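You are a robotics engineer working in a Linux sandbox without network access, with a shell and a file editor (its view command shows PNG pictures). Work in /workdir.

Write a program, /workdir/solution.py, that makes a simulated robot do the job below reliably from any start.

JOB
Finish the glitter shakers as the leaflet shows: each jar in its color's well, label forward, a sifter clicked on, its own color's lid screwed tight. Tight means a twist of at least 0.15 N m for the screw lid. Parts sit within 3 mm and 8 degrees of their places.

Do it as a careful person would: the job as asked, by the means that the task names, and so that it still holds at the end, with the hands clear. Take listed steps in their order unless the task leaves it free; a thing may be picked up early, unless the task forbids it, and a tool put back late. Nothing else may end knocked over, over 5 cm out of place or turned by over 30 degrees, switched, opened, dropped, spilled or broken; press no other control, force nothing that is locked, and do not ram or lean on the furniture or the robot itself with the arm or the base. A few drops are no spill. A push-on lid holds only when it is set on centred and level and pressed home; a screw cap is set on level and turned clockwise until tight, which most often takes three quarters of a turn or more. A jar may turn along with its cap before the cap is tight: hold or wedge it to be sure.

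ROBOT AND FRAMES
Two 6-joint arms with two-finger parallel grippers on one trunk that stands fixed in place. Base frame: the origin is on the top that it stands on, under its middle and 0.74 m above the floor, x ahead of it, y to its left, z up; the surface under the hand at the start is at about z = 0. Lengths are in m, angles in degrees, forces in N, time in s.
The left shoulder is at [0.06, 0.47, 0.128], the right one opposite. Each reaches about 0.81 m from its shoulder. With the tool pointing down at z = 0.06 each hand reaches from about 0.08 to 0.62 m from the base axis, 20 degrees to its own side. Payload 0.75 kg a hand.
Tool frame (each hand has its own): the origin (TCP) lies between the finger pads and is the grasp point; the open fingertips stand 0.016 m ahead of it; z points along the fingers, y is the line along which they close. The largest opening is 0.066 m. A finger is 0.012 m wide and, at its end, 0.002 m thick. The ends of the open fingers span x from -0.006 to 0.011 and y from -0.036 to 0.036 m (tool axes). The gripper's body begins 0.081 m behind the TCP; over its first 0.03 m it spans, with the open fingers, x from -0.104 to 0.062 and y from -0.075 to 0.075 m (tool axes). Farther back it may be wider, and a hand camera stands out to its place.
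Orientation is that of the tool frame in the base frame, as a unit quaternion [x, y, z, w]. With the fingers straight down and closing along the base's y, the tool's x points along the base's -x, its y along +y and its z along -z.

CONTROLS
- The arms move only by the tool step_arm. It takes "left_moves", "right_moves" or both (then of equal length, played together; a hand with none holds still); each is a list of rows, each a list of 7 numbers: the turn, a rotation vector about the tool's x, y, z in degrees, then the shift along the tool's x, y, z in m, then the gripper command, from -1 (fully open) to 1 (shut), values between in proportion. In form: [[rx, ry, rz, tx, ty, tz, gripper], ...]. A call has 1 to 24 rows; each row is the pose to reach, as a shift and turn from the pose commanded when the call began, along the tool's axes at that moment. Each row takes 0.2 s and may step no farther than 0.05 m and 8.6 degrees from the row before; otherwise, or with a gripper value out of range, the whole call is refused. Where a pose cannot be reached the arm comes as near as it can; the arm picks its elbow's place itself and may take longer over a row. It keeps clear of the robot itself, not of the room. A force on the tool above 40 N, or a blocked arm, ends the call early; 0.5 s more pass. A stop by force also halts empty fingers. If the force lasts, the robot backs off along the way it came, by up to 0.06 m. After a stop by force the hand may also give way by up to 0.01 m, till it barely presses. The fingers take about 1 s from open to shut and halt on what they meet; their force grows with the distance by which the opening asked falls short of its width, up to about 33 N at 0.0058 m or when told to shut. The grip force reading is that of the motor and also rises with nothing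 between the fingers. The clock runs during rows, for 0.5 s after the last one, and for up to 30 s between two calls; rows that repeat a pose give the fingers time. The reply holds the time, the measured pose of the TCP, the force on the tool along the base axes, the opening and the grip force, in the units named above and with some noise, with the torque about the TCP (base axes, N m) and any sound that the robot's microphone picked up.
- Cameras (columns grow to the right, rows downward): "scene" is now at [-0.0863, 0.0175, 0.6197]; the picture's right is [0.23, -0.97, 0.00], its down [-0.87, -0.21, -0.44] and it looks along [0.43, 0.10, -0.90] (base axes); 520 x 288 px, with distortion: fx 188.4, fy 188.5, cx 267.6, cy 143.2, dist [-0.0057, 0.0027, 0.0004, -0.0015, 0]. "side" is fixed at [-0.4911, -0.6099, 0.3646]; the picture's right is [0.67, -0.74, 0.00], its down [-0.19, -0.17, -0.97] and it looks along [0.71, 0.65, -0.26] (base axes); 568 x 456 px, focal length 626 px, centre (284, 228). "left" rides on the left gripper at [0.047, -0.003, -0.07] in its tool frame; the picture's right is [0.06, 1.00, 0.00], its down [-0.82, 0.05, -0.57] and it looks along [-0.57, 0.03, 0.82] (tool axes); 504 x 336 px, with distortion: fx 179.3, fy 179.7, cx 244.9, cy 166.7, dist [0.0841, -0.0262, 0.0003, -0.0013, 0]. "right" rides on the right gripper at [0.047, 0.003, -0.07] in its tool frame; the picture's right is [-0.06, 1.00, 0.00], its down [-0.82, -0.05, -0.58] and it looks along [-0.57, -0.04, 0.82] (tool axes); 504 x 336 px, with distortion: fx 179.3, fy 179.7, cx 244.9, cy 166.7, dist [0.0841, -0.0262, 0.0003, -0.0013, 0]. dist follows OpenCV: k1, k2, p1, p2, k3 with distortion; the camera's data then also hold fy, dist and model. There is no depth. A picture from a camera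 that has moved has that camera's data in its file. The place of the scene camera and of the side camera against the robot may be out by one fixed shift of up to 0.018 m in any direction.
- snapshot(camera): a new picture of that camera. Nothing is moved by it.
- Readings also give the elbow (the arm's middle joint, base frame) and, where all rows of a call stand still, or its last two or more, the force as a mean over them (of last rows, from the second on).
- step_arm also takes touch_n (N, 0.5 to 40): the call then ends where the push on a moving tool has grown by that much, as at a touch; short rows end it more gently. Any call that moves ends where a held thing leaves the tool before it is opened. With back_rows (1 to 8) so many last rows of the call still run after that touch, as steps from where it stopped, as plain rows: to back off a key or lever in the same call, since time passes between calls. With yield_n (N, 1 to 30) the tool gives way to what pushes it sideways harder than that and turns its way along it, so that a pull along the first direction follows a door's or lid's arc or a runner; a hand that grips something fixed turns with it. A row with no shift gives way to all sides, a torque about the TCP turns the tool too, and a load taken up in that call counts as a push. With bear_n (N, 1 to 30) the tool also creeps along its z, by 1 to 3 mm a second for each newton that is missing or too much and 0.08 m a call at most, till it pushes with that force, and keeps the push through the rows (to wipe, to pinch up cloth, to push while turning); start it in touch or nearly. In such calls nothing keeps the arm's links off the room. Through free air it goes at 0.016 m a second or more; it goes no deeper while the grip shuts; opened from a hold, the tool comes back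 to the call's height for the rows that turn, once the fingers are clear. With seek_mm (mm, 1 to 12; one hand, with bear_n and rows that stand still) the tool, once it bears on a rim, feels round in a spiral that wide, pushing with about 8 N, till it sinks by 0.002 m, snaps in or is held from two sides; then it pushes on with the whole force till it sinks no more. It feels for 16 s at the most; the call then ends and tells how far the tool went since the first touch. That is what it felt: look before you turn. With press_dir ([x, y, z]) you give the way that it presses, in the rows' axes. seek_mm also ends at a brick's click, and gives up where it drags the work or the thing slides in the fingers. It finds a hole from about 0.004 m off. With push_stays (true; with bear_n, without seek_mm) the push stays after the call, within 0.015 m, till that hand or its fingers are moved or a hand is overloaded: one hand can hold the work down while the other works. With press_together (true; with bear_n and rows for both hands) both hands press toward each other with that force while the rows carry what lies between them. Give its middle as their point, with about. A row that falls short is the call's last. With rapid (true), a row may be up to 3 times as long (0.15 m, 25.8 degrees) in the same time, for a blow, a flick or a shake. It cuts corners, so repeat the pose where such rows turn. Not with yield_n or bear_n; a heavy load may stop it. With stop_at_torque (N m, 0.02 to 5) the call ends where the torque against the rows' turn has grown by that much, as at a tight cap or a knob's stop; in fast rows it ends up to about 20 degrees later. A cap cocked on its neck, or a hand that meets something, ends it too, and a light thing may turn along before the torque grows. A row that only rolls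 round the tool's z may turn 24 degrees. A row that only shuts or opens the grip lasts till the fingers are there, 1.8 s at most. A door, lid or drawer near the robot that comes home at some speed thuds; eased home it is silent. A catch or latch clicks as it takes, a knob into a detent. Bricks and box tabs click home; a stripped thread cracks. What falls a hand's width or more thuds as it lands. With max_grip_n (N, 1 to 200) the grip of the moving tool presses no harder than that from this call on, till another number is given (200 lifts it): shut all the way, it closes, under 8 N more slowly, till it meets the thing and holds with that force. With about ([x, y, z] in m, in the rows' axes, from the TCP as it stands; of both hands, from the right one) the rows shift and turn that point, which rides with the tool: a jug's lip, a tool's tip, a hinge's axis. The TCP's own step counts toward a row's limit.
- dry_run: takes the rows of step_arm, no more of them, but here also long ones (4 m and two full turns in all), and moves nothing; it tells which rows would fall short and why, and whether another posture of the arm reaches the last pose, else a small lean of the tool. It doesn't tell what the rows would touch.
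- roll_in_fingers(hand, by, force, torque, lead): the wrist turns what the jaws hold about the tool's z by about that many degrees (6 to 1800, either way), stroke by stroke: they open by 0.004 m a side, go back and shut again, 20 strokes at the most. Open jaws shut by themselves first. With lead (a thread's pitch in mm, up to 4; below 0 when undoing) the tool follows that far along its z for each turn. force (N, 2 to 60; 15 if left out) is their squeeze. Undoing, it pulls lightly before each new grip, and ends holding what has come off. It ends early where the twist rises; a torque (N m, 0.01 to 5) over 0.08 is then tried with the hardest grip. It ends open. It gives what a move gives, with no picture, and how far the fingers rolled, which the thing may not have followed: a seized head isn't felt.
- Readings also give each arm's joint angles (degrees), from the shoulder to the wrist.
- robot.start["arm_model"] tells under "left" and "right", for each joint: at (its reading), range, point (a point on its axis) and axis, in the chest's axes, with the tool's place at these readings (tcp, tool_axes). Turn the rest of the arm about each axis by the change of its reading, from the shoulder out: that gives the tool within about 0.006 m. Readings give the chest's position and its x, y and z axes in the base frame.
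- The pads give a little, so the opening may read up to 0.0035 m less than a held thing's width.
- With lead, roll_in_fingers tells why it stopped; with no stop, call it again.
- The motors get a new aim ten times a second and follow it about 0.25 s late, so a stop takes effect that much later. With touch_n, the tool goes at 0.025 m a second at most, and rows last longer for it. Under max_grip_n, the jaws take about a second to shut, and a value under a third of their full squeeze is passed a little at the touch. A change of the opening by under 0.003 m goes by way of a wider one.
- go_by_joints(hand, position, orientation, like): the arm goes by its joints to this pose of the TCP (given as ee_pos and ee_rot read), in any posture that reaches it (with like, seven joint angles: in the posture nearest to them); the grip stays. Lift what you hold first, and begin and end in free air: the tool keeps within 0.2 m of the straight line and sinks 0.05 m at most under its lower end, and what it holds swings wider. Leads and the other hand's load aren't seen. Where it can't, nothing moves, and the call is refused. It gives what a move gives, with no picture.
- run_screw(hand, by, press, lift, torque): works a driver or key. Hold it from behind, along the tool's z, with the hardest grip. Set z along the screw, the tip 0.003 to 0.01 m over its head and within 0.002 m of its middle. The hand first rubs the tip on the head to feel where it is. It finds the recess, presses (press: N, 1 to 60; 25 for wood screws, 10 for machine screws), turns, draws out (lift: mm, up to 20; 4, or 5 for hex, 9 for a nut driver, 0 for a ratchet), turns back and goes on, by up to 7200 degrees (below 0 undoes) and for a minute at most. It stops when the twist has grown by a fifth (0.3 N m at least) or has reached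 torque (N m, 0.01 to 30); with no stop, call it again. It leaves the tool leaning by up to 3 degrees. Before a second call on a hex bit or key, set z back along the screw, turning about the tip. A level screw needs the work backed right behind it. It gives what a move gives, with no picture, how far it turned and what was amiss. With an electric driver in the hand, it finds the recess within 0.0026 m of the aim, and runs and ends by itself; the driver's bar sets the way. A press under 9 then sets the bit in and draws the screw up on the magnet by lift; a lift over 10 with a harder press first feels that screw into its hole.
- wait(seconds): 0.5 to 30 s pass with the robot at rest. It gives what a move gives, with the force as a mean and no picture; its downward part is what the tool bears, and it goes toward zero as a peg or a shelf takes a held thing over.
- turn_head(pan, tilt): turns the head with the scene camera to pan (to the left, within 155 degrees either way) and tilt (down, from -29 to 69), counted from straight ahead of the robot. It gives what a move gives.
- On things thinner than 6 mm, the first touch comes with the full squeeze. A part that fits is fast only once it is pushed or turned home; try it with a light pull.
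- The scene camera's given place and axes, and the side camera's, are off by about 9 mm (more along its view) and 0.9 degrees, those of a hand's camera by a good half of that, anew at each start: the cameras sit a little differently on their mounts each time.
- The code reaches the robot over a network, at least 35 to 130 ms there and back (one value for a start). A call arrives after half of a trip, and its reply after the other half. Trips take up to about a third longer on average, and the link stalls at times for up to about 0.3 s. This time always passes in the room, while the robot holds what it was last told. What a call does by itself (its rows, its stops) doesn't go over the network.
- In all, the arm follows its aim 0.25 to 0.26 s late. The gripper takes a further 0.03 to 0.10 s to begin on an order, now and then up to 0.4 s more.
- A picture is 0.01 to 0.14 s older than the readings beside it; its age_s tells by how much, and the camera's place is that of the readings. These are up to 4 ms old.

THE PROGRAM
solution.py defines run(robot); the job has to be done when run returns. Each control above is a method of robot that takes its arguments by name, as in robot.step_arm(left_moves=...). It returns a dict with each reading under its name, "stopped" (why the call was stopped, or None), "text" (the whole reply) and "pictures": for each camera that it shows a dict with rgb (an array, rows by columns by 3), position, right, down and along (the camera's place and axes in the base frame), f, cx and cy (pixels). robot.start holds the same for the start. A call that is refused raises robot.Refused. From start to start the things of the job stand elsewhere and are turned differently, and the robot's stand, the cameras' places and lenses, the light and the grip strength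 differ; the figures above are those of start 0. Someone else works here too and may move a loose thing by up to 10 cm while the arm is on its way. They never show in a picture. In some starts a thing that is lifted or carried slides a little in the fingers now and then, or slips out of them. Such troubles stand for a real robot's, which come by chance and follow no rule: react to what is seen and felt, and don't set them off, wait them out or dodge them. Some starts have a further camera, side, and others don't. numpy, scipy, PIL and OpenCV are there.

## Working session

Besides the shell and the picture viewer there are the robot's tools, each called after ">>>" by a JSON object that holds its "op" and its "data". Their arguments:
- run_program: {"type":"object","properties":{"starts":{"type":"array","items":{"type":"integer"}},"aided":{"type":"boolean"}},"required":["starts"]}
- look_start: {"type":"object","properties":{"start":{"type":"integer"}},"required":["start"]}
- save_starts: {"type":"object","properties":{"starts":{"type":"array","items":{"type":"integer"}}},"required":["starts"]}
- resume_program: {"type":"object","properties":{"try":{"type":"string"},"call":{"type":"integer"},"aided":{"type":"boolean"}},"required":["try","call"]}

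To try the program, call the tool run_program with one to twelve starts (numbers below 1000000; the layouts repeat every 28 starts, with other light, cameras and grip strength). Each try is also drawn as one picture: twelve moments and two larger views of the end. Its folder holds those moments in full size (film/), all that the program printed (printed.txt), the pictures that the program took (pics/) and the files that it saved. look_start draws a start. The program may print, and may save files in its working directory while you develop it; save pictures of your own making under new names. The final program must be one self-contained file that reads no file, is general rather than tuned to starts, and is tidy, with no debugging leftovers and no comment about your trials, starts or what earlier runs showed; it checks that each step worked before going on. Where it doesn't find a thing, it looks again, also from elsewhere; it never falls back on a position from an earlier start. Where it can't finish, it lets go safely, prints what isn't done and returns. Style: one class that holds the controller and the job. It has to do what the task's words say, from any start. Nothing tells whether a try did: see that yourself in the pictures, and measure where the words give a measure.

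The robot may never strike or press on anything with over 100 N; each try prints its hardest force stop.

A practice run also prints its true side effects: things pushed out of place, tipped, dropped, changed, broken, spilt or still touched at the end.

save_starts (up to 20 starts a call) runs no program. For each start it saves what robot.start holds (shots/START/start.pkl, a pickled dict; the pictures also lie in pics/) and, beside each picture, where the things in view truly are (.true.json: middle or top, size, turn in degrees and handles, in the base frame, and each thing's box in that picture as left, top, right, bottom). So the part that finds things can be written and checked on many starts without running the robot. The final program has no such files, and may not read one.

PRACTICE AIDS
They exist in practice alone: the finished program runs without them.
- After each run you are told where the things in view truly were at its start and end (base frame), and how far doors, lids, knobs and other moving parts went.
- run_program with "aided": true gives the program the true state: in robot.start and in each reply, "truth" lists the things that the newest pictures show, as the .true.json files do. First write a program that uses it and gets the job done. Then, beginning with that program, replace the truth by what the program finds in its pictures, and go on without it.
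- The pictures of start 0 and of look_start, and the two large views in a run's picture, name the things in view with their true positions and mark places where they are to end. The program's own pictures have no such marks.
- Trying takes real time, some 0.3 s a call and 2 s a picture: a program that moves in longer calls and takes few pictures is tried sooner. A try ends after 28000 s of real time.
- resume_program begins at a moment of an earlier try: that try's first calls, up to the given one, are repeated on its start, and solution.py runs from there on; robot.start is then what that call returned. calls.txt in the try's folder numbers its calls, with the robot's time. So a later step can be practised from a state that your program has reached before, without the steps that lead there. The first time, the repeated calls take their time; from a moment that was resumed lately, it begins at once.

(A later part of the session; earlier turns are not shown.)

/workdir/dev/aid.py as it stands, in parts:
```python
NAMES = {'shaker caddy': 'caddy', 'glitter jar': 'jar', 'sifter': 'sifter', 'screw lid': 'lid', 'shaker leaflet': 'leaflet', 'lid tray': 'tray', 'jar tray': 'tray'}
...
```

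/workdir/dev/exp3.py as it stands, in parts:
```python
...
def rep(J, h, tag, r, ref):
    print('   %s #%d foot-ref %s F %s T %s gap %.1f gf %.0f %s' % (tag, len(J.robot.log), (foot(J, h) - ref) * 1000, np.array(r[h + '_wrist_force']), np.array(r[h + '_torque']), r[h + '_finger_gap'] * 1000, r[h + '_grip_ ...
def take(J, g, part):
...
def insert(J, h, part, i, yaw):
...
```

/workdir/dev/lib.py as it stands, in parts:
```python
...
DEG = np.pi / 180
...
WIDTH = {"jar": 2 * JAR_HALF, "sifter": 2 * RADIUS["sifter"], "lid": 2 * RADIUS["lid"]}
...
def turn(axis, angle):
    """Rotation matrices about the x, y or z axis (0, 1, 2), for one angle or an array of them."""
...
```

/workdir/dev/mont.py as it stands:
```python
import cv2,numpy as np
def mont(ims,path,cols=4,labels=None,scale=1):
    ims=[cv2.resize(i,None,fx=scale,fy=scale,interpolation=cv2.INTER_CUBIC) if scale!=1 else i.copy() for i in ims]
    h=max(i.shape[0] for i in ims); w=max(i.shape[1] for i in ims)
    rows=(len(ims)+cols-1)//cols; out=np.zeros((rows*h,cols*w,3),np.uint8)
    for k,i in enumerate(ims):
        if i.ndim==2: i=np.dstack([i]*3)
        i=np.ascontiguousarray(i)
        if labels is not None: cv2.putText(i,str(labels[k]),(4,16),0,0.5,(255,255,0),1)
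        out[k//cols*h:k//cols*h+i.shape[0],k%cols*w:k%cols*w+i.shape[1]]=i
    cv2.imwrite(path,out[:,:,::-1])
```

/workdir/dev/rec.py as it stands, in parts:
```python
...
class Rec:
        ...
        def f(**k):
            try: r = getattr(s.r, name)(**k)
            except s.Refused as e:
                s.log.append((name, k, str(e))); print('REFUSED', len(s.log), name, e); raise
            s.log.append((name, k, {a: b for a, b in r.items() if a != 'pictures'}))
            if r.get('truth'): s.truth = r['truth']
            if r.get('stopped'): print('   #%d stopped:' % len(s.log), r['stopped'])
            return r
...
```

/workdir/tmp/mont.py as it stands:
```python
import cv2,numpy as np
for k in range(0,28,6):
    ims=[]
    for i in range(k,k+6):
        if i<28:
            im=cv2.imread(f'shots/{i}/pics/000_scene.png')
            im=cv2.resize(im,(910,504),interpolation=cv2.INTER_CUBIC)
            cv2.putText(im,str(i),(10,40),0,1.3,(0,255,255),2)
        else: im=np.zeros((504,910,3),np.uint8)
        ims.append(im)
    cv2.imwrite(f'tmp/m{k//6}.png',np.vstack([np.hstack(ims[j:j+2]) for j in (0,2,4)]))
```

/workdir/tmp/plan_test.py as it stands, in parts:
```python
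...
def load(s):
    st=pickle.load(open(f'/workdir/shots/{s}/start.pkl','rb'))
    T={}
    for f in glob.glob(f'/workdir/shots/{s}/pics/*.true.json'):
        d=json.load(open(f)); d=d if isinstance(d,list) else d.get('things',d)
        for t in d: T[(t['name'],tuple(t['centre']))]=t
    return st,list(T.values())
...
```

```bash
cd /workdir && ls runs/008_start1/pics | tr '\n' ' ' | sed 's/[0-9]*_[a-z]*.json //g'; python3 -c "
import sys; sys.path.insert(0,'dev')
from mont import *
from PIL import Image
import glob
fs=[glob.glob('runs/008_start1/pics/%s_*.png'%n)[0] for n in ('167','170','236','246','405','413')]
mont([np.array(Image.open(f).convert('RGB')) for f in fs],'tmp/a.png',3,labels=[f[-13:] for f in fs])
"
```

```text
000_left.png 000_right.png 000_scene.png 000_side.png 010_scene.png 014_left.png 016_left.png 019_left.png 021_left.png 028_right.png 031_right.png 034_right.png 036_right.png 044_left.png 048_left.png 051_left.png 054_left.png 062_left.png 070_left.png 074_left.png 081_left.png 084_left.png 088_left.png 090_left.png 098_left.png 103_left.png 106_left.png 110_left.png 112_left.png 120_left.png 128_left.png 132_left.png 135_left.png 138_left.png 142_left.png 149_left.png 157_left.png 165_right.png 169_right.png 172_right.png 179_right.png 187_left.png 192_left.png 195_left.png 197_left.png 200_left.png 219_left.png 223_left.png 226_left.png 230_left.png 233_left.png 235_left.png 243_left.png 261_left.png 265_left.png 272_right.png 282_right.png 285_right.png 290_scene.png 294_right.png 302_right.png 305_right.png 310_scene.png 314_right.png 322_right.png 325_right.png 330_scene.png 334_right.png 342_right.png 345_right.png 350_scene.png 354_right.png 362_right.png 365_right.png 370_scene.png 374_right.png 382_right.png 385_right.png 390_scene.png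 394_right.png 402_right.png 405_right.png 410_scene.png 414_right.png 422_right.png 425_right.png 429_scene.png 435_left.png 440_left.png 443_left.png 445_left.png 448_left.png 457_left.png 464_left.png 470_right.png 478_right.png 481_right.png 487_right.png 494_left.png 498_left.png 501_left.png 503_left.png 510_left.png 521_left.png 528_left.png 531_scene.png Traceback (most recent call last):
  File "<string>", line 6, in <module>
    fs=[glob.glob('runs/008_start1/pics/%s_*.png'%n)[0] for n in ('167','170','236','246','405','413')]
        ~~~~~~~~~~~~~~~~~~~~~~~~~~~~~~~~~~~~~~~~~~~~^^^
IndexError: list index out of range
```

```bash
cd /workdir && cat > dev/pics.py <<'EOF'
import sys,pickle,glob
sys.path.insert(0,'/workdir/dev')
from mont import *
from PIL import Image
def picmap(run):
    L=pickle.load(open(f'/workdir/runs/{run}/log.pkl','rb'))['log']
    fs=[f for f in sorted(glob.glob(f'/workdir/runs/{run}/pics/*.png'),key=lambda f:int(f.split('/')[-1].split('_')[0])) if '/000_' not in f]
    return dict(zip([n for n,l in enumerate(L,1) if l[0]=='snapshot'],fs))
if __name__=='__main__':
    ims=[];lab=[]
    for a in sys.argv[1:]:
        if '_' in a: run=a; M=picmap(run); continue
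        n=max(k for k in M if k<=int(a)); ims.append(np.array(Image.open(M[n]).convert('RGB'))); lab.append('%s #%d'%(run,n))
    mont(ims,'/workdir/tmp/a.png',3,labels=lab)
EOF
python3 dev/pics.py 008_start1 167 170 236 246 402 405 413 44 51; sed -n '145,174p' runs/008_start19/out.txt | sed 's/foot-ref //; s/ T \[[^]]*\]//' | cut -c1-200;  python3 dev/aims.py runs/008_start19/log.pkl right 252 286 | cut -c1-200
```

```text
== sifter 3 right t 347.3
  look 251 ['s 1.00 [-1.96  1.37  1.05]'] moved [-1.01  1.34  0.59]
   at #254 [ 0.   -0.05  0.44] F [0.2 0.2 0.9] gap 53.8 gf 0 
   shut #255 [ 0.54 -0.67 -0.02] F [ 1.4 -0.6  7.6] gap 36.6 gf 33 
   lift #256 [-0.25 -0.26 29.95] F [ 0.3  0.4 -3.3] gap 36.6 gf 32 
  look 259 ['jpu 0.21 [-0.14  1.03 -0.26]'] moved [-0. -0.  0.]
   offset [-0.77 -2.9  -0.  ]
   hover #262 [-1.04 -2.71  4.83] F [-3.5 -2.7 -1.3] gap 36.6 gf 33 
   dn 2 #264 [-0.31 -2.65  0.8 ] F [ 0.5 -0.6  3.8] gap 36.6 gf 34 
   dn 4 #265 [-0.4  -2.81 -0.49] F [ 0.7 -1.4  5.2] gap 36.6 gf 33 
   dn 6 #266 [-0.41 -2.81 -2.  ] F [-0.2  0.2  6.1] gap 36.6 gf 33 
   dn 8 #267 [-0.07 -2.35 -4.83] F [-0.2  0.   4.5] gap 36.6 gf 33 
   dn 10 #268 [ 0.72 -3.16 -8.95] F [0.3 1.6 1.4] gap 34.3 gf 33 
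   dn 12 #269 [  0.51  -3.95 -11.16] F [0.1 0.4 1.6] gap 34.3 gf 33 
   dn 14 #270 [  0.54  -3.32 -12.73] F [-0.3  1.   1.7] gap 34.3 gf 33 
   dn 16 #271 [  0.81  -3.22 -14.84] F [0.7 0.8 1.9] gap 34.3 gf 33 
   dn 18 #272 [  0.59  -3.96 -17.03] F [0.8 0.2 1. ] gap 34.3 gf 33 
   dn 20 #273 [  0.76  -3.6  -17.95] F [0.  0.8 1.3] gap 34.3 gf 33 
   dn 22 #274 [  0.83  -3.49 -20.46] F [0.  0.2 1.9] gap 34.3 gf 33 
   dn 24 #275 [  0.31  -3.99 -22.57] F [ 0.1 -0.3  0.2] gap 34.3 gf 33 
   dn 26 #276 [  0.86  -3.38 -24.88] F [0.1 1.  1.9] gap 34.3 gf 33 
   dn 28 #277 [  0.93  -3.27 -26.69] F [0.8 0.5 1.9] gap 34.3 gf 34 
   dn 30 #278 [  0.81  -3.62 -29.58] F [-0.5  0.2  0.7] gap 34.3 gf 33 
   dn 32 #279 [  0.98  -3.36 -30.9 ] F [0.4 0.  1.8] gap 34.3 gf 33 
   ease #281 [  0.98  -3.46 -31.11] F [0.2 0.4 1.2] gap 34.3 gf 34 
   open #282 [ 1.46 -3.4  -0.86] F [-0.4  0.1  1.9] gap 45.2 gf 0 
  look 284 [] moved [0. 0. 0.]
   truth {'name': 'sifter', 'centre': [0.237, -0.072, 0.091], 'size': [0.036, 0.036, 0.01], 'yaw': 1.0, 'tilt': 19, 'foot_top_z': [0.08, 0.101]} | caddy [0.156, 0.069, 0.019] -120.0
== lid 0 right t 389.9
   #286 stopped: stopped in row 17 (right hand): the force on the tool passed its limit at 59 N (the readings are from after the stop); the commanded pose is now the measured one
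252 1.2 2 daim [ 0.46  0.8   0.58 -0.08 -1.31  0.7 ] drd [ 0.15  1.07  0.16 -0.12 -0.86  0.51] lag [ 0.29 -0.5   0.22 -0.12 -0.39  0.47] [ 0.3 -0.8  1.4]
253 1.2 3 daim [ 0.21  2.21  1.57  0.   -3.94 -0.  ] drd [ 0.29  2.09  1.6   0.   -3.9   0.29] lag [ 0.2  -0.38  0.2  -0.12 -0.43  0.18] [0.2 0.2 0.9]
255 5.6 1 daim [0. 0. 0. 0. 0. 0.] drd [ 0.04 -0.01  0.12 -0.34 -0.28 -0.21] lag [ 0.16 -0.37  0.08  0.22 -0.15  0.39] [ 1.4 -0.6  7.6]
256 1.4 4 daim [ 0.   -4.54 -3.06  0.18  5.84  0.  ] drd [ 0.02 -3.36 -1.97  0.18  5.36  0.2 ] lag [ 0.14 -1.55 -1.01  0.22  0.33  0.19] [ 0.3  0.4 -3.3]
258 3.9 16 daim [ 42.5   16.37 -41.37  -0.    26.2   -8.45] drd [ 43.05  15.22 -41.61  -0.07  26.56  -8.45] lag [-0.42 -0.4  -0.77  0.29 -0.03  0.19] [-0.9 -4.  -1.9]
260 1.6 4 daim [-0.9  -8.58 14.43  0.07 -6.68 -0.52] drd [-1.05 -7.18 13.89  0.28 -6.78 -0.18] lag [-0.27 -1.8  -0.22  0.07  0.07 -0.15] [ 1.4  4.4 -0.6]
261 1.0 2 daim [-0.1   1.81  1.1  -0.3  -1.47  0.  ] drd [-0.06  0.24  1.08 -0.1  -1.51 -0.24] lag [-0.3  -0.24 -0.2  -0.13  0.11  0.09] [ 0.  -0.1  0.8]
262 1.0 2 daim [-0.06  0.1  -0.76  0.    0.2   0.  ] drd [-0.04  0.22 -0.16 -0.09  0.25 -0.02] lag [-0.32 -0.36 -0.81 -0.04  0.05  0.11] [-3.5 -2.7 -1.3]
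264 1.2 3 daim [-0.03  0.31  1.55  0.   -1.27 -0.  ] drd [-0.29  0.12  0.61  0.43 -0.93 -0.52] lag [-0.07 -0.16  0.13 -0.47 -0.29  0.63] [ 0.5 -0.6  3.8]
265 1.0 2 daim [ 0.12  0.1   0.24 -0.03 -0.34  0.24] drd [ 0.03 -0.04  0.32 -0.05 -0.38  0.02] lag [ 0.02 -0.02  0.05 -0.45 -0.26  0.85] [ 0.7 -1.4  5.2]
266 1.2 3 daim [ 0.    0.11  0.23  0.   -0.34  0.  ] drd [-0.    0.08  0.17  0.01 -0.25 -0.18] lag [ 0.02  0.01  0.11 -0.46 -0.35  1.03] [-0.2  0.2  6.1]
267 1.2 3 daim [ 0.    0.11  0.23  0.   -0.34  0.  ] drd [-0.04  0.14  0.34  0.06 -0.64  0.06] lag [ 0.06 -0.03  0.   -0.52 -0.05  0.97] [-0.2  0.   4.5]
268 1.1 3 daim [ 0.    0.11  0.23 -0.   -0.34  0.  ] drd [-0.01  0.43  0.17 -0.29 -0.19  0.78] lag [ 0.07 -0.35  0.06 -0.23 -0.19  0.19] [0.3 1.6 1.4]
269 1.0 2 daim [-0.    0.11  0.23  0.   -0.34 -0.  ] drd [-0.02 -0.03  0.48  0.01 -0.45 -0.05] lag [ 0.09 -0.21 -0.19 -0.24 -0.08  0.25] [0.1 0.4 1.6]
270 1.0 2 daim [ 0.    0.11  0.22  0.   -0.34  0.  ] drd [ 0.1   0.16  0.06 -0.16 -0.27  0.13] lag [-0.01 -0.26 -0.02 -0.08 -0.14  0.11] [-0.3  1.   1.7]
271 1.0 2 daim [ 0.    0.12  0.22  0.   -0.34  0.  ] drd [-0.03  0.16  0.17  0.01 -0.33 -0.06] lag [ 0.02 -0.3   0.02 -0.09 -0.15  0.17] [0.7 0.8 1.9]
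272 1.0 2 daim [ 0.    0.12  0.22  0.   -0.34 -0.  ] drd [ 0.    0.09  0.29 -0.04 -0.24  0.15] lag [ 0.01 -0.28 -0.05 -0.05 -0.25  0.01] [0.8 0.2 1. ]
273 0.9 2 daim [ 0.    0.12  0.22 -0.   -0.34 -0.4 ] drd [-0.03  0.02  0.15  0.05 -0.33 -0.06] lag [ 0.04 -0.18  0.01 -0.1  -0.26 -0.33] [0.  0.8 1.3]
274 1.0 2 daim [ 0.    0.12  0.21  0.   -0.33  0.  ] drd [-0.01  0.18  0.23  0.01 -0.4  -0.04] lag [ 0.04 -0.23 -0.01 -0.11 -0.19 -0.29] [0.  0.2 1.9]
275 1.0 2 daim [ 0.    0.12  0.21  0.   -0.33  0.  ] drd [ 0.03  0.01  0.41  0.01 -0.42  0.  ] lag [ 0.01 -0.12 -0.21 -0.12 -0.1  -0.29] [ 0.1 -0.3  0.2]
276 1.0 2 daim [-0.    0.13  0.21 -0.   -0.33 -0.  ] drd [-0.04  0.29  0.02  0.01 -0.31  0.03] lag [ 0.05 -0.28 -0.02 -0.13 -0.13 -0.32] [0.1 1.  1.9]
277 1.0 2 daim [ 0.    0.13  0.2   0.   -0.33  0.  ] drd [-0.01  0.14  0.15  0.01 -0.29 -0.03] lag [ 0.06 -0.29  0.04 -0.14 -0.18 -0.29] [0.8 0.5 1.9]
278 0.9 2 daim [-0.    0.13  0.2   0.   -0.33 -0.  ] drd [ 0.01  0.23  0.22 -0.04 -0.3  -0.09] lag [ 0.04 -0.39  0.02 -0.1  -0.21 -0.2 ] [-0.5  0.2  0.7]
279 1.0 2 daim [ 0.    0.13  0.2  -0.   -0.33  0.  ] drd [-0.03  0.04  0.21  0.05 -0.4  -0.07] lag [ 0.07 -0.29  0.   -0.15 -0.15 -0.13] [0.4 0.  1.8]
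281 1.1 2 daim [0. 0. 0. 0. 0. 0.] drd [-0.01 -0.    0.05  0.   -0.04 -0.01] lag [ 0.08 -0.29 -0.04 -0.15 -0.1  -0.12] [0.2 0.4 1.2]
282 1.0 1 daim [0. 0. 0. 0. 0. 0.] drd [ 0.05 -0.01  0.15 -0.22 -0.28 -0.05] lag [ 0.03 -0.28 -0.19  0.07  0.18 -0.07] [-0.4  0.1  1.9]
283 1.1 3 daim [ 0.   -3.28 -3.9   0.    4.93  0.  ] drd [-0.01 -1.76 -3.17 -0.01  4.88 -0.1 ] lag [ 0.04 -1.8  -0.91  0.07  0.22  0.03] [-0.1 -0.9 -2.3]
285 1.5 1 daim [0. 0. 0. 0. 0. 0.] drd [ 0.02 -0.08 -0.22 -0.01  0.29  0.04] lag [ 0.02 -1.72 -0.69  0.08 -0.07 -0.01] [ 0.1 -0.4 -1.6]
```

View /workdir/tmp/a.png

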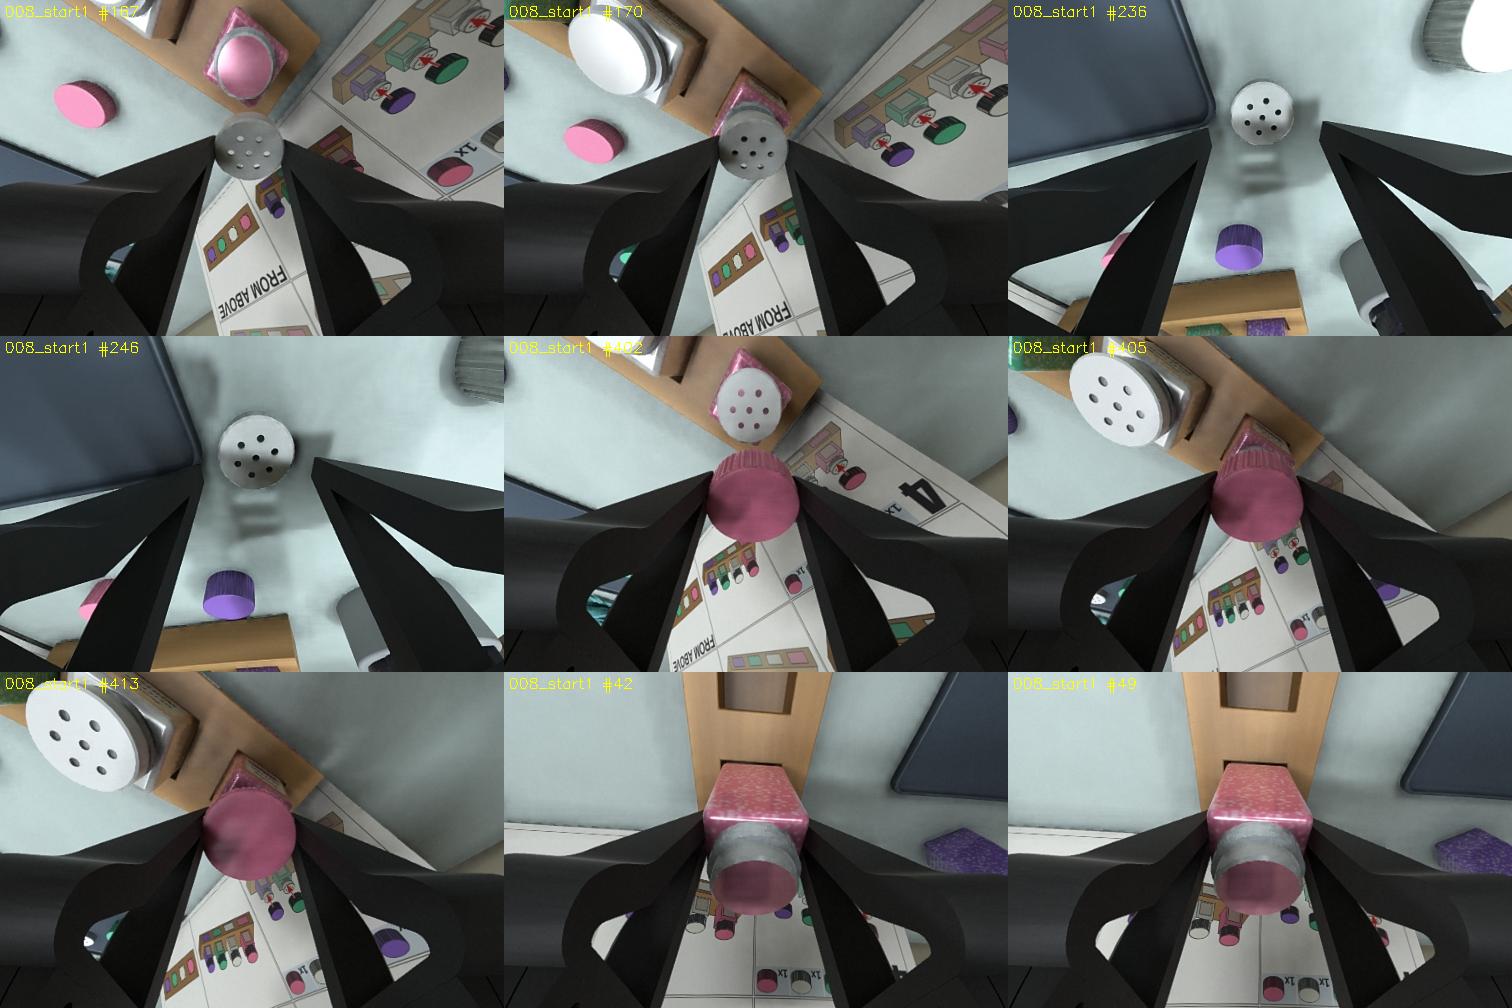

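```bash
cd /workdir && f() { sed 's/foot-ref //; s/ T \[[^]]*\]//; s/stops so far: [0-9]*, the hardest at [0-9]* N//; s/(the readings.*//' | cut -c1-200; }; awk '/== jar 1/{p=1} /== sifter 0/{p=0} p' runs/008_start6/out.txt | f | head -48; grep "roll #\|   t [0-9]" runs/008_start6/out.txt | f;  python3 dev/pics.py 008_start19 251 254 257 259 263 284 287 292 296
```

```text
== jar 1 left t 107.5
  look 63 ['jwh 0.27 [0.56 1.83 0.87]'] moved [ 0.57 -0.01  0.26]
   at #67 [0.41 0.06 1.  ] F [ 0.4 -0.5 -2.6] gap 58.3 gf 0 
   shut #68 [-0.08 -1.37  2.35] F [-0.1 -1.2  0.1] gap 40.3 gf 24 
   lift #69 [ 1.64  0.43 28.26] F [-0.5 -1.4 -2.3] gap 40.3 gf 24 
  look 73 [] moved [ 0.01 -0.   -0.  ]
   hover #79 [-0.37 -0.1  38.68] F [ 1.6 -2.9 -1.4] gap 40.3 gf 24 
   in 20 #81 [ 0.12 -0.86 23.68] F [ 0.1 -2.5  8.3] gap 40.3 gf 24 
   in 8 #82 [ 0.92 -6.84 20.14] F [ 2.4 -4.4 12. ] gap 40.3 gf 24 
   open #83 [-1.3  -2.03  9.09] F [ 0.2 -0.7  1.3] gap 49.3 gf 0 
  look 85 ['jwh 0.41 [ 0.7   1.04 -0.47]'] moved [0. 0. 0.]
   truth {'name': 'glitter jar', 'centre': [0.318, -0.033, 0.059], 'size': [0.041, 0.041, 0.087], 'yaw': -86.0, 'tilt': 90, 'foot_top_z': [0.038, 0.079]} | caddy [0.318, -0.038, 0.019] -86.0
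== jar 2 left t 142.2
  look 88 ['jgr 0.77 [-1.23 -0.48 -0.04]'] moved [-0.91 -0.5   0.19]
   at #94 [-0.48  0.11 -1.67] F [-2.1  0.4  0.3] gap 58.3 gf 0 
   shut #95 [-0.16 -0.11 -1.66] F [-1.3  0.2  2. ] gap 40.3 gf 23 
   lift #96 [-0.56  0.91 30.29] F [ 0.2  0.1 -2.3] gap 40.3 gf 24 
   stand #100 [ 0.27  0.02 -0.48] F [ 1.1 -0.1  0.5] gap 40.3 gf 24 
   open #101 [-0.02  0.26 -1.  ] F [0.6 1.  1.5] gap 49.3 gf 0 
  look 103 ['jgr 0.86 [ 1.48  1.12 -2.14]'] moved [ 1.1   0.46 -2.08]
   truth {'name': 'glitter jar', 'centre': [0.133, 0.018, 0.044], 'size': [0.041, 0.041, 0.087], 'yaw': 16.0, 'tilt': 0, 'foot_top_z': [0.0, 0.087]} | caddy [0.318, -0.038, 0.019] -86.0
== jar 2 right t 168.4
  look 109 ['jgr 0.65 [-2.17  1.4   1.34]'] moved [-0.72  0.24  0.81]
   at #113 [ 0.03 -0.45 -1.64] F [ 0.1  3.8 -0.9] gap 58.1 gf 0 
   shut #114 [ 0.09 -0.22 -1.07] F [ 1.1  1.7 -0.5] gap 40.3 gf 24 
   lift #115 [-1.08 -2.59 28.63] F [ 0.2  0.7 -2. ] gap 40.3 gf 24 
  look 119 [] moved [ 0.02 -0.03 -0.  ]
   hover #125 [ 9.82  3.8  57.82] F [-0.8 -6.1 26.4] gap 40.3 gf 24 
   in 20 #127 [11.87  4.25 52.97] F [-3.3 -9.2 31.2] gap 40.7 gf 24 
   open #128 [11.85  3.09 53.08] F [-0.1 -0.7  0.1] gap 49.5 gf 0 right hand out of reach, approached as far as the arm can: row 1 (row 1: the arm can't take that pose from this posture; short by 0.0 
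  look 130 ['jgr 0.41 [1.09 0.41 0.52]'] moved [0. 0. 0.]
   truth {'name': 'glitter jar', 'centre': [0.319, -0.026, 0.059], 'size': [0.041, 0.041, 0.087], 'yaw': -86.0, 'tilt': 90, 'foot_top_z': [0.038, 0.079]} | caddy [0.318, -0.038, 0.019] -86.0
== jar 3 left t 216.0
  look 136 ['jpu 0.89 [-1.21  1.08 -0.63]'] moved [-0.95  1.06 -0.56]
   at #141 [-0.24  0.43  0.01] F [-0.4  2.8  0.8] gap 58.3 gf 0 
   shut #142 [-0.89 -0.66  0.12] F [ 0.5  1.3 -0.1] gap 40.5 gf 24 
   lift #143 [-0.99 -1.57 29.48] F [-0.2 -0.5 -2.6] gap 40.5 gf 24 
   stand #146 [ 0.82 -0.84 -1.79] F [ 0.  -0.4  7.1] gap 40.5 gf 24 
   open #147 [-0.08  0.08 -1.7 ] F [-0.2  1.4 -1. ] gap 49.5 gf 0 
  look 149 ['jpu 0.75 [ 2.06 -0.68 -1.99]'] moved [ 1.63 -0.56 -1.89]
   truth {'name': 'glitter jar', 'centre': [0.12, 0.016, 0.044], 'size': [0.041, 0.041, 0.087], 'yaw': -167.0, 'tilt': 0, 'foot_top_z': [0.0, 0.087]} | caddy [0.318, -0.038, 0.019] -86.0
== jar 3 right t 247.6
  look 156 ['jpu 0.67 [0.59 1.98 1.68]'] moved [-0.18  0.87  0.7 ]
   at #164 [ 4.39  7.87 -4.55] F [-1.  -2.5  0.7] gap 58.3 gf 0 
   shut #165 [ 4.38  6.26 -5.69] F [ 0.9 -2.8  0.2] gap 40.5 gf 24 
   lift #166 [-1.83  0.99 30.56] F [ 0.3 -0.1 -3.2] gap 40.5 gf 24 
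  look 170 [] moved [-0.01 -0.01 -0.  ]
   hover #176 [ 2.    2.58 29.58] F [ 0.1  0.  -0.3] gap 40.3 gf 24 
   roll #391 [-0.24  1.11 -6.46] F [-1.8  0.5 -0.1] gap 64.0 gf 0  | fingers rolled: 695.0 | strokes: 7 | stopped: the twist at the wrist rose to the torque asked for
   t 648.6 [56.8, 26.6, 0.0, 75.0, 0.1, 82.0, 9.1] {'name': 'screw lid', 'centre': [0.311, 0.07, 0.091], 'size': [0.043, 0.043, 0.021], 'yaw': -144.0, 'tilt': 0, 'foot_top_z': [0.081, 0.102]}
   roll #392 [ 0.36  0.2  -5.03] F [-0.7  1.8 -1.4] gap 63.6 gf 0  | fingers rolled: 20.0 | strokes: 2 | stopped: the twist at the wrist rose to the torque asked for
   t 663.5 [56.8, 26.6, 0.0, 74.7, 0.3, 82.3, -15.6] {'name': 'screw lid', 'centre': [0.311, 0.07, 0.091], 'size': [0.043, 0.043, 0.021], 'yaw': -143.0, 'tilt': 0, 'foot_top_z': [0.081, 0.102]}
   roll #440 [0.61 1.76 0.7 ] F [0.1 1.8 0.7] gap 64.2 gf 0  | fingers rolled: 720.0 | strokes: 6
   t 782.4 [62.3, 39.0, 0.0, 54.4, -0.5, 84.7, -5.0] {'name': 'screw lid', 'centre': [0.316, -0.004, 0.09], 'size': [0.043, 0.043, 0.021], 'yaw': 37.0, 'tilt': 0, 'foot_top_z': [0.079, 0.1]}
   roll #441 [ 1.7   3.88 11.68] F [0.3 1.2 0.9] gap 0.0 gf 16  | fingers rolled: 520.0 | strokes: 4 | stopped: the grip shut on nothing
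   t 830.4 [62.3, 39.4, 0.0, 51.5, -0.5, 87.1, -26.6] {'name': 'screw lid', 'centre': [0.319, 0.028, 0.081], 'size': [0.043, 0.043, 0.021], 'yaw': -136.0, 'tilt': 52, 'foot_top_z': [0.05, 0.111]}
   roll #474 [  0.05  -0.65 -27.66] F [0.7 0.7 0.6] gap 0.0 gf 6  | fingers rolled: 140.0 | strokes: 2 | stopped: the grip shut on nothing
   t 891.7 [57.5, 26.5, 0.0, 81.3, -0.3, 70.3, -32.9] {'name': 'screw lid', 'centre': [0.323, -0.074, 0.039], 'size': [0.043, 0.043, 0.021], 'yaw': 83.0, 'tilt': 29, 'foot_top_z': [0.016, 0.061]}
   roll #475 [  0.04  -0.75 -27.86] F [0.5 1.3 1.1] gap 0.0 gf 7  | fingers rolled: 0.0 | strokes: 0 | stopped: the jaws are shut, and hold nothing
   t 893.9 [57.5, 26.5, 0.0, 81.3, -0.3, 70.3, -32.9] {'name': 'screw lid', 'centre': [0.323, -0.074, 0.039], 'size': [0.043, 0.043, 0.021], 'yaw': 83.0, 'tilt': 29, 'foot_top_z': [0.016, 0.061]}
   roll #498 [ 0.43 -5.97  3.08] F [-0.1  0.2  1.1] gap 0.0 gf 0  | fingers rolled: 150.0 | strokes: 2 | stopped: the grip shut on nothing
   t 949.6 [51.0, 12.4, 0.0, 94.5, -0.4, 70.9, -29.5] {'name': 'screw lid', 'centre': [0.323, -0.073, 0.039], 'size': [0.043, 0.043, 0.021], 'yaw': 81.0, 'tilt': 28, 'foot_top_z': [0.017, 0.06]}
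   roll #499 [ 0.33 -6.07  2.88] F [-0.7 -0.4 -0.2] gap 0.0 gf 0  | fingers rolled: 0.0 | strokes: 0 | stopped: the jaws are shut, and hold nothing
   t 951.8 [51.0, 12.5, 0.0, 94.6, -0.4, 70.9, -29.5] {'name': 'screw lid', 'centre': [0.323, -0.073, 0.039], 'size': [0.043, 0.043, 0.021], 'yaw': 81.0, 'tilt': 28, 'foot_top_z': [0.017, 0.06]}
```

View /workdir/tmp/a.png

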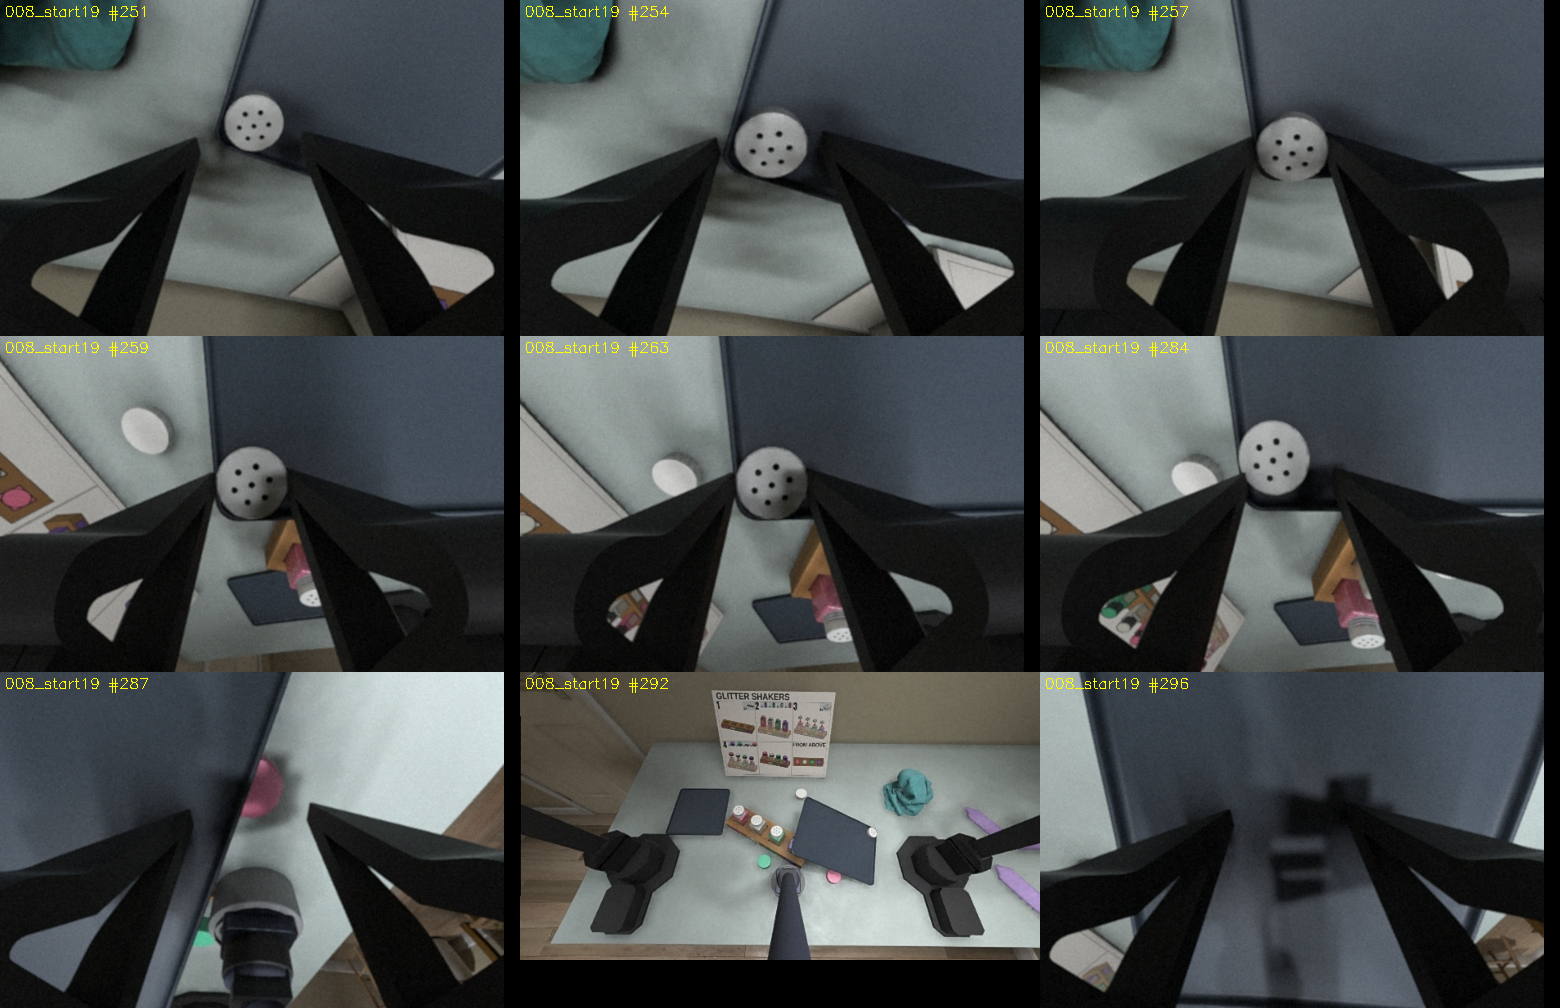

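```bash
cd /workdir
grep -c "left the tool" runs/008_*/out.txt; grep -h "thud\|heard" runs/008_*/out.txt | grep -o "heard.*" | sort | uniq -c; cat > tmp/t2.py <<'EOF'
exec(open('/workdir/tmp/plan_test.py').read().split("if __name__")[0])
for s in range(28):
    st,T=load(s); out=[]
    for tr in [t for t in T if 'tray' in t['name']]:
        for t in T:
            k=NAMES.get(t['name'])
            if k in ('jar','lid','sifter'):
                l=(np.array(t['centre'])-tr['centre'])@turn(2,tr['yaw']*DEG); d=np.array(tr['size'][:2])/2-np.abs(l[:2])
                r=WIDTH[k]/2
                if d.min()>-r-.004 and d.min()<r+.008 and (k=='sifter' or d.min()<r): out.append('%s in %s t%d z%.0f'%(k,np.sort(d)*1000,t['tilt'],t['foot_top_z'][0]*1000))
    print(s,len([t for t in T if 'tray' in t['name']]),out)
EOF
python3 tmp/t2.py | grep -v "2 \[\]"
```

```text
runs/008_start1/out.txt:0
runs/008_start19/out.txt:0
runs/008_start6/out.txt:0
      6 heard: snap
      1 heard: snap | stops so far: 2, the hardest at 46 N
1 2 ['sifter in [-21.  -1.] t0 z0']
2 2 ['sifter in [21. 81.] t0 z4', 'sifter in [25. 59.] t0 z4']
3 2 ['sifter in [24. 36.] t0 z4']
4 2 ['sifter in [24. 37.] t0 z4']
5 1 []
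6 2 ['sifter in [-19.44  40.77] t0 z0']
7 1 ['sifter in [-21.   4.] t0 z0', 'sifter in [-21.  80.] t0 z0']
9 2 ['jar in [12. 46.] t4 z8']
13 1 []
16 2 ['lid in [-25.  67.] t0 z0']
18 2 ['sifter in [25. 88.] t0 z4']
19 1 ['sifter in [22. 24.] t0 z4']
20 2 ['sifter in [ 2. 57.] t1 z5']
21 2 ['lid in [-22.  85.] t0 z0']
23 1 []
24 2 ['sifter in [-21.   5.] t0 z0']
27 1 ['sifter in [ 23. 106.] t0 z4']
```

```bash
cd /workdir && ls && ls parts dev tmp runs | head -150
```

```text
dev
parts
pics
runs
shots
solution.py
start0
tmp
dev:
aid.py
aims.py
ba.py
ba2.py
ba3.py
base.py
build.py
exp1.py
exp2.py
exp3.py
kin.py
lib.py
mont.py
pics.py
rec.py
truepose.py
vis.py

parts:
p0_head.py
p1_geom.py
p2_vision.py
p4_core.py
p5_plan.py

runs:
003_start0
004_start0
004_start24
004_start5
005_start16
005_start22
005_start3
005_start6
006_start1
006_start19
006_start3
007_start0
007_start1
007_start17
007_start19
008_start1
008_start19
008_start6

tmp:
a.png
b.png
face.py
fing.py
fing2.py
fr.py
m0.png
m1.png
m2.png
m3.png
m4.png
mont.py
obs0.pkl
obs0b.pkl
obs24.pkl
obs24b.pkl
obs5.pkl
obs5b.pkl
plan_test.py
reach.py
rect.py
summ.py
t1.py
t2.py
```

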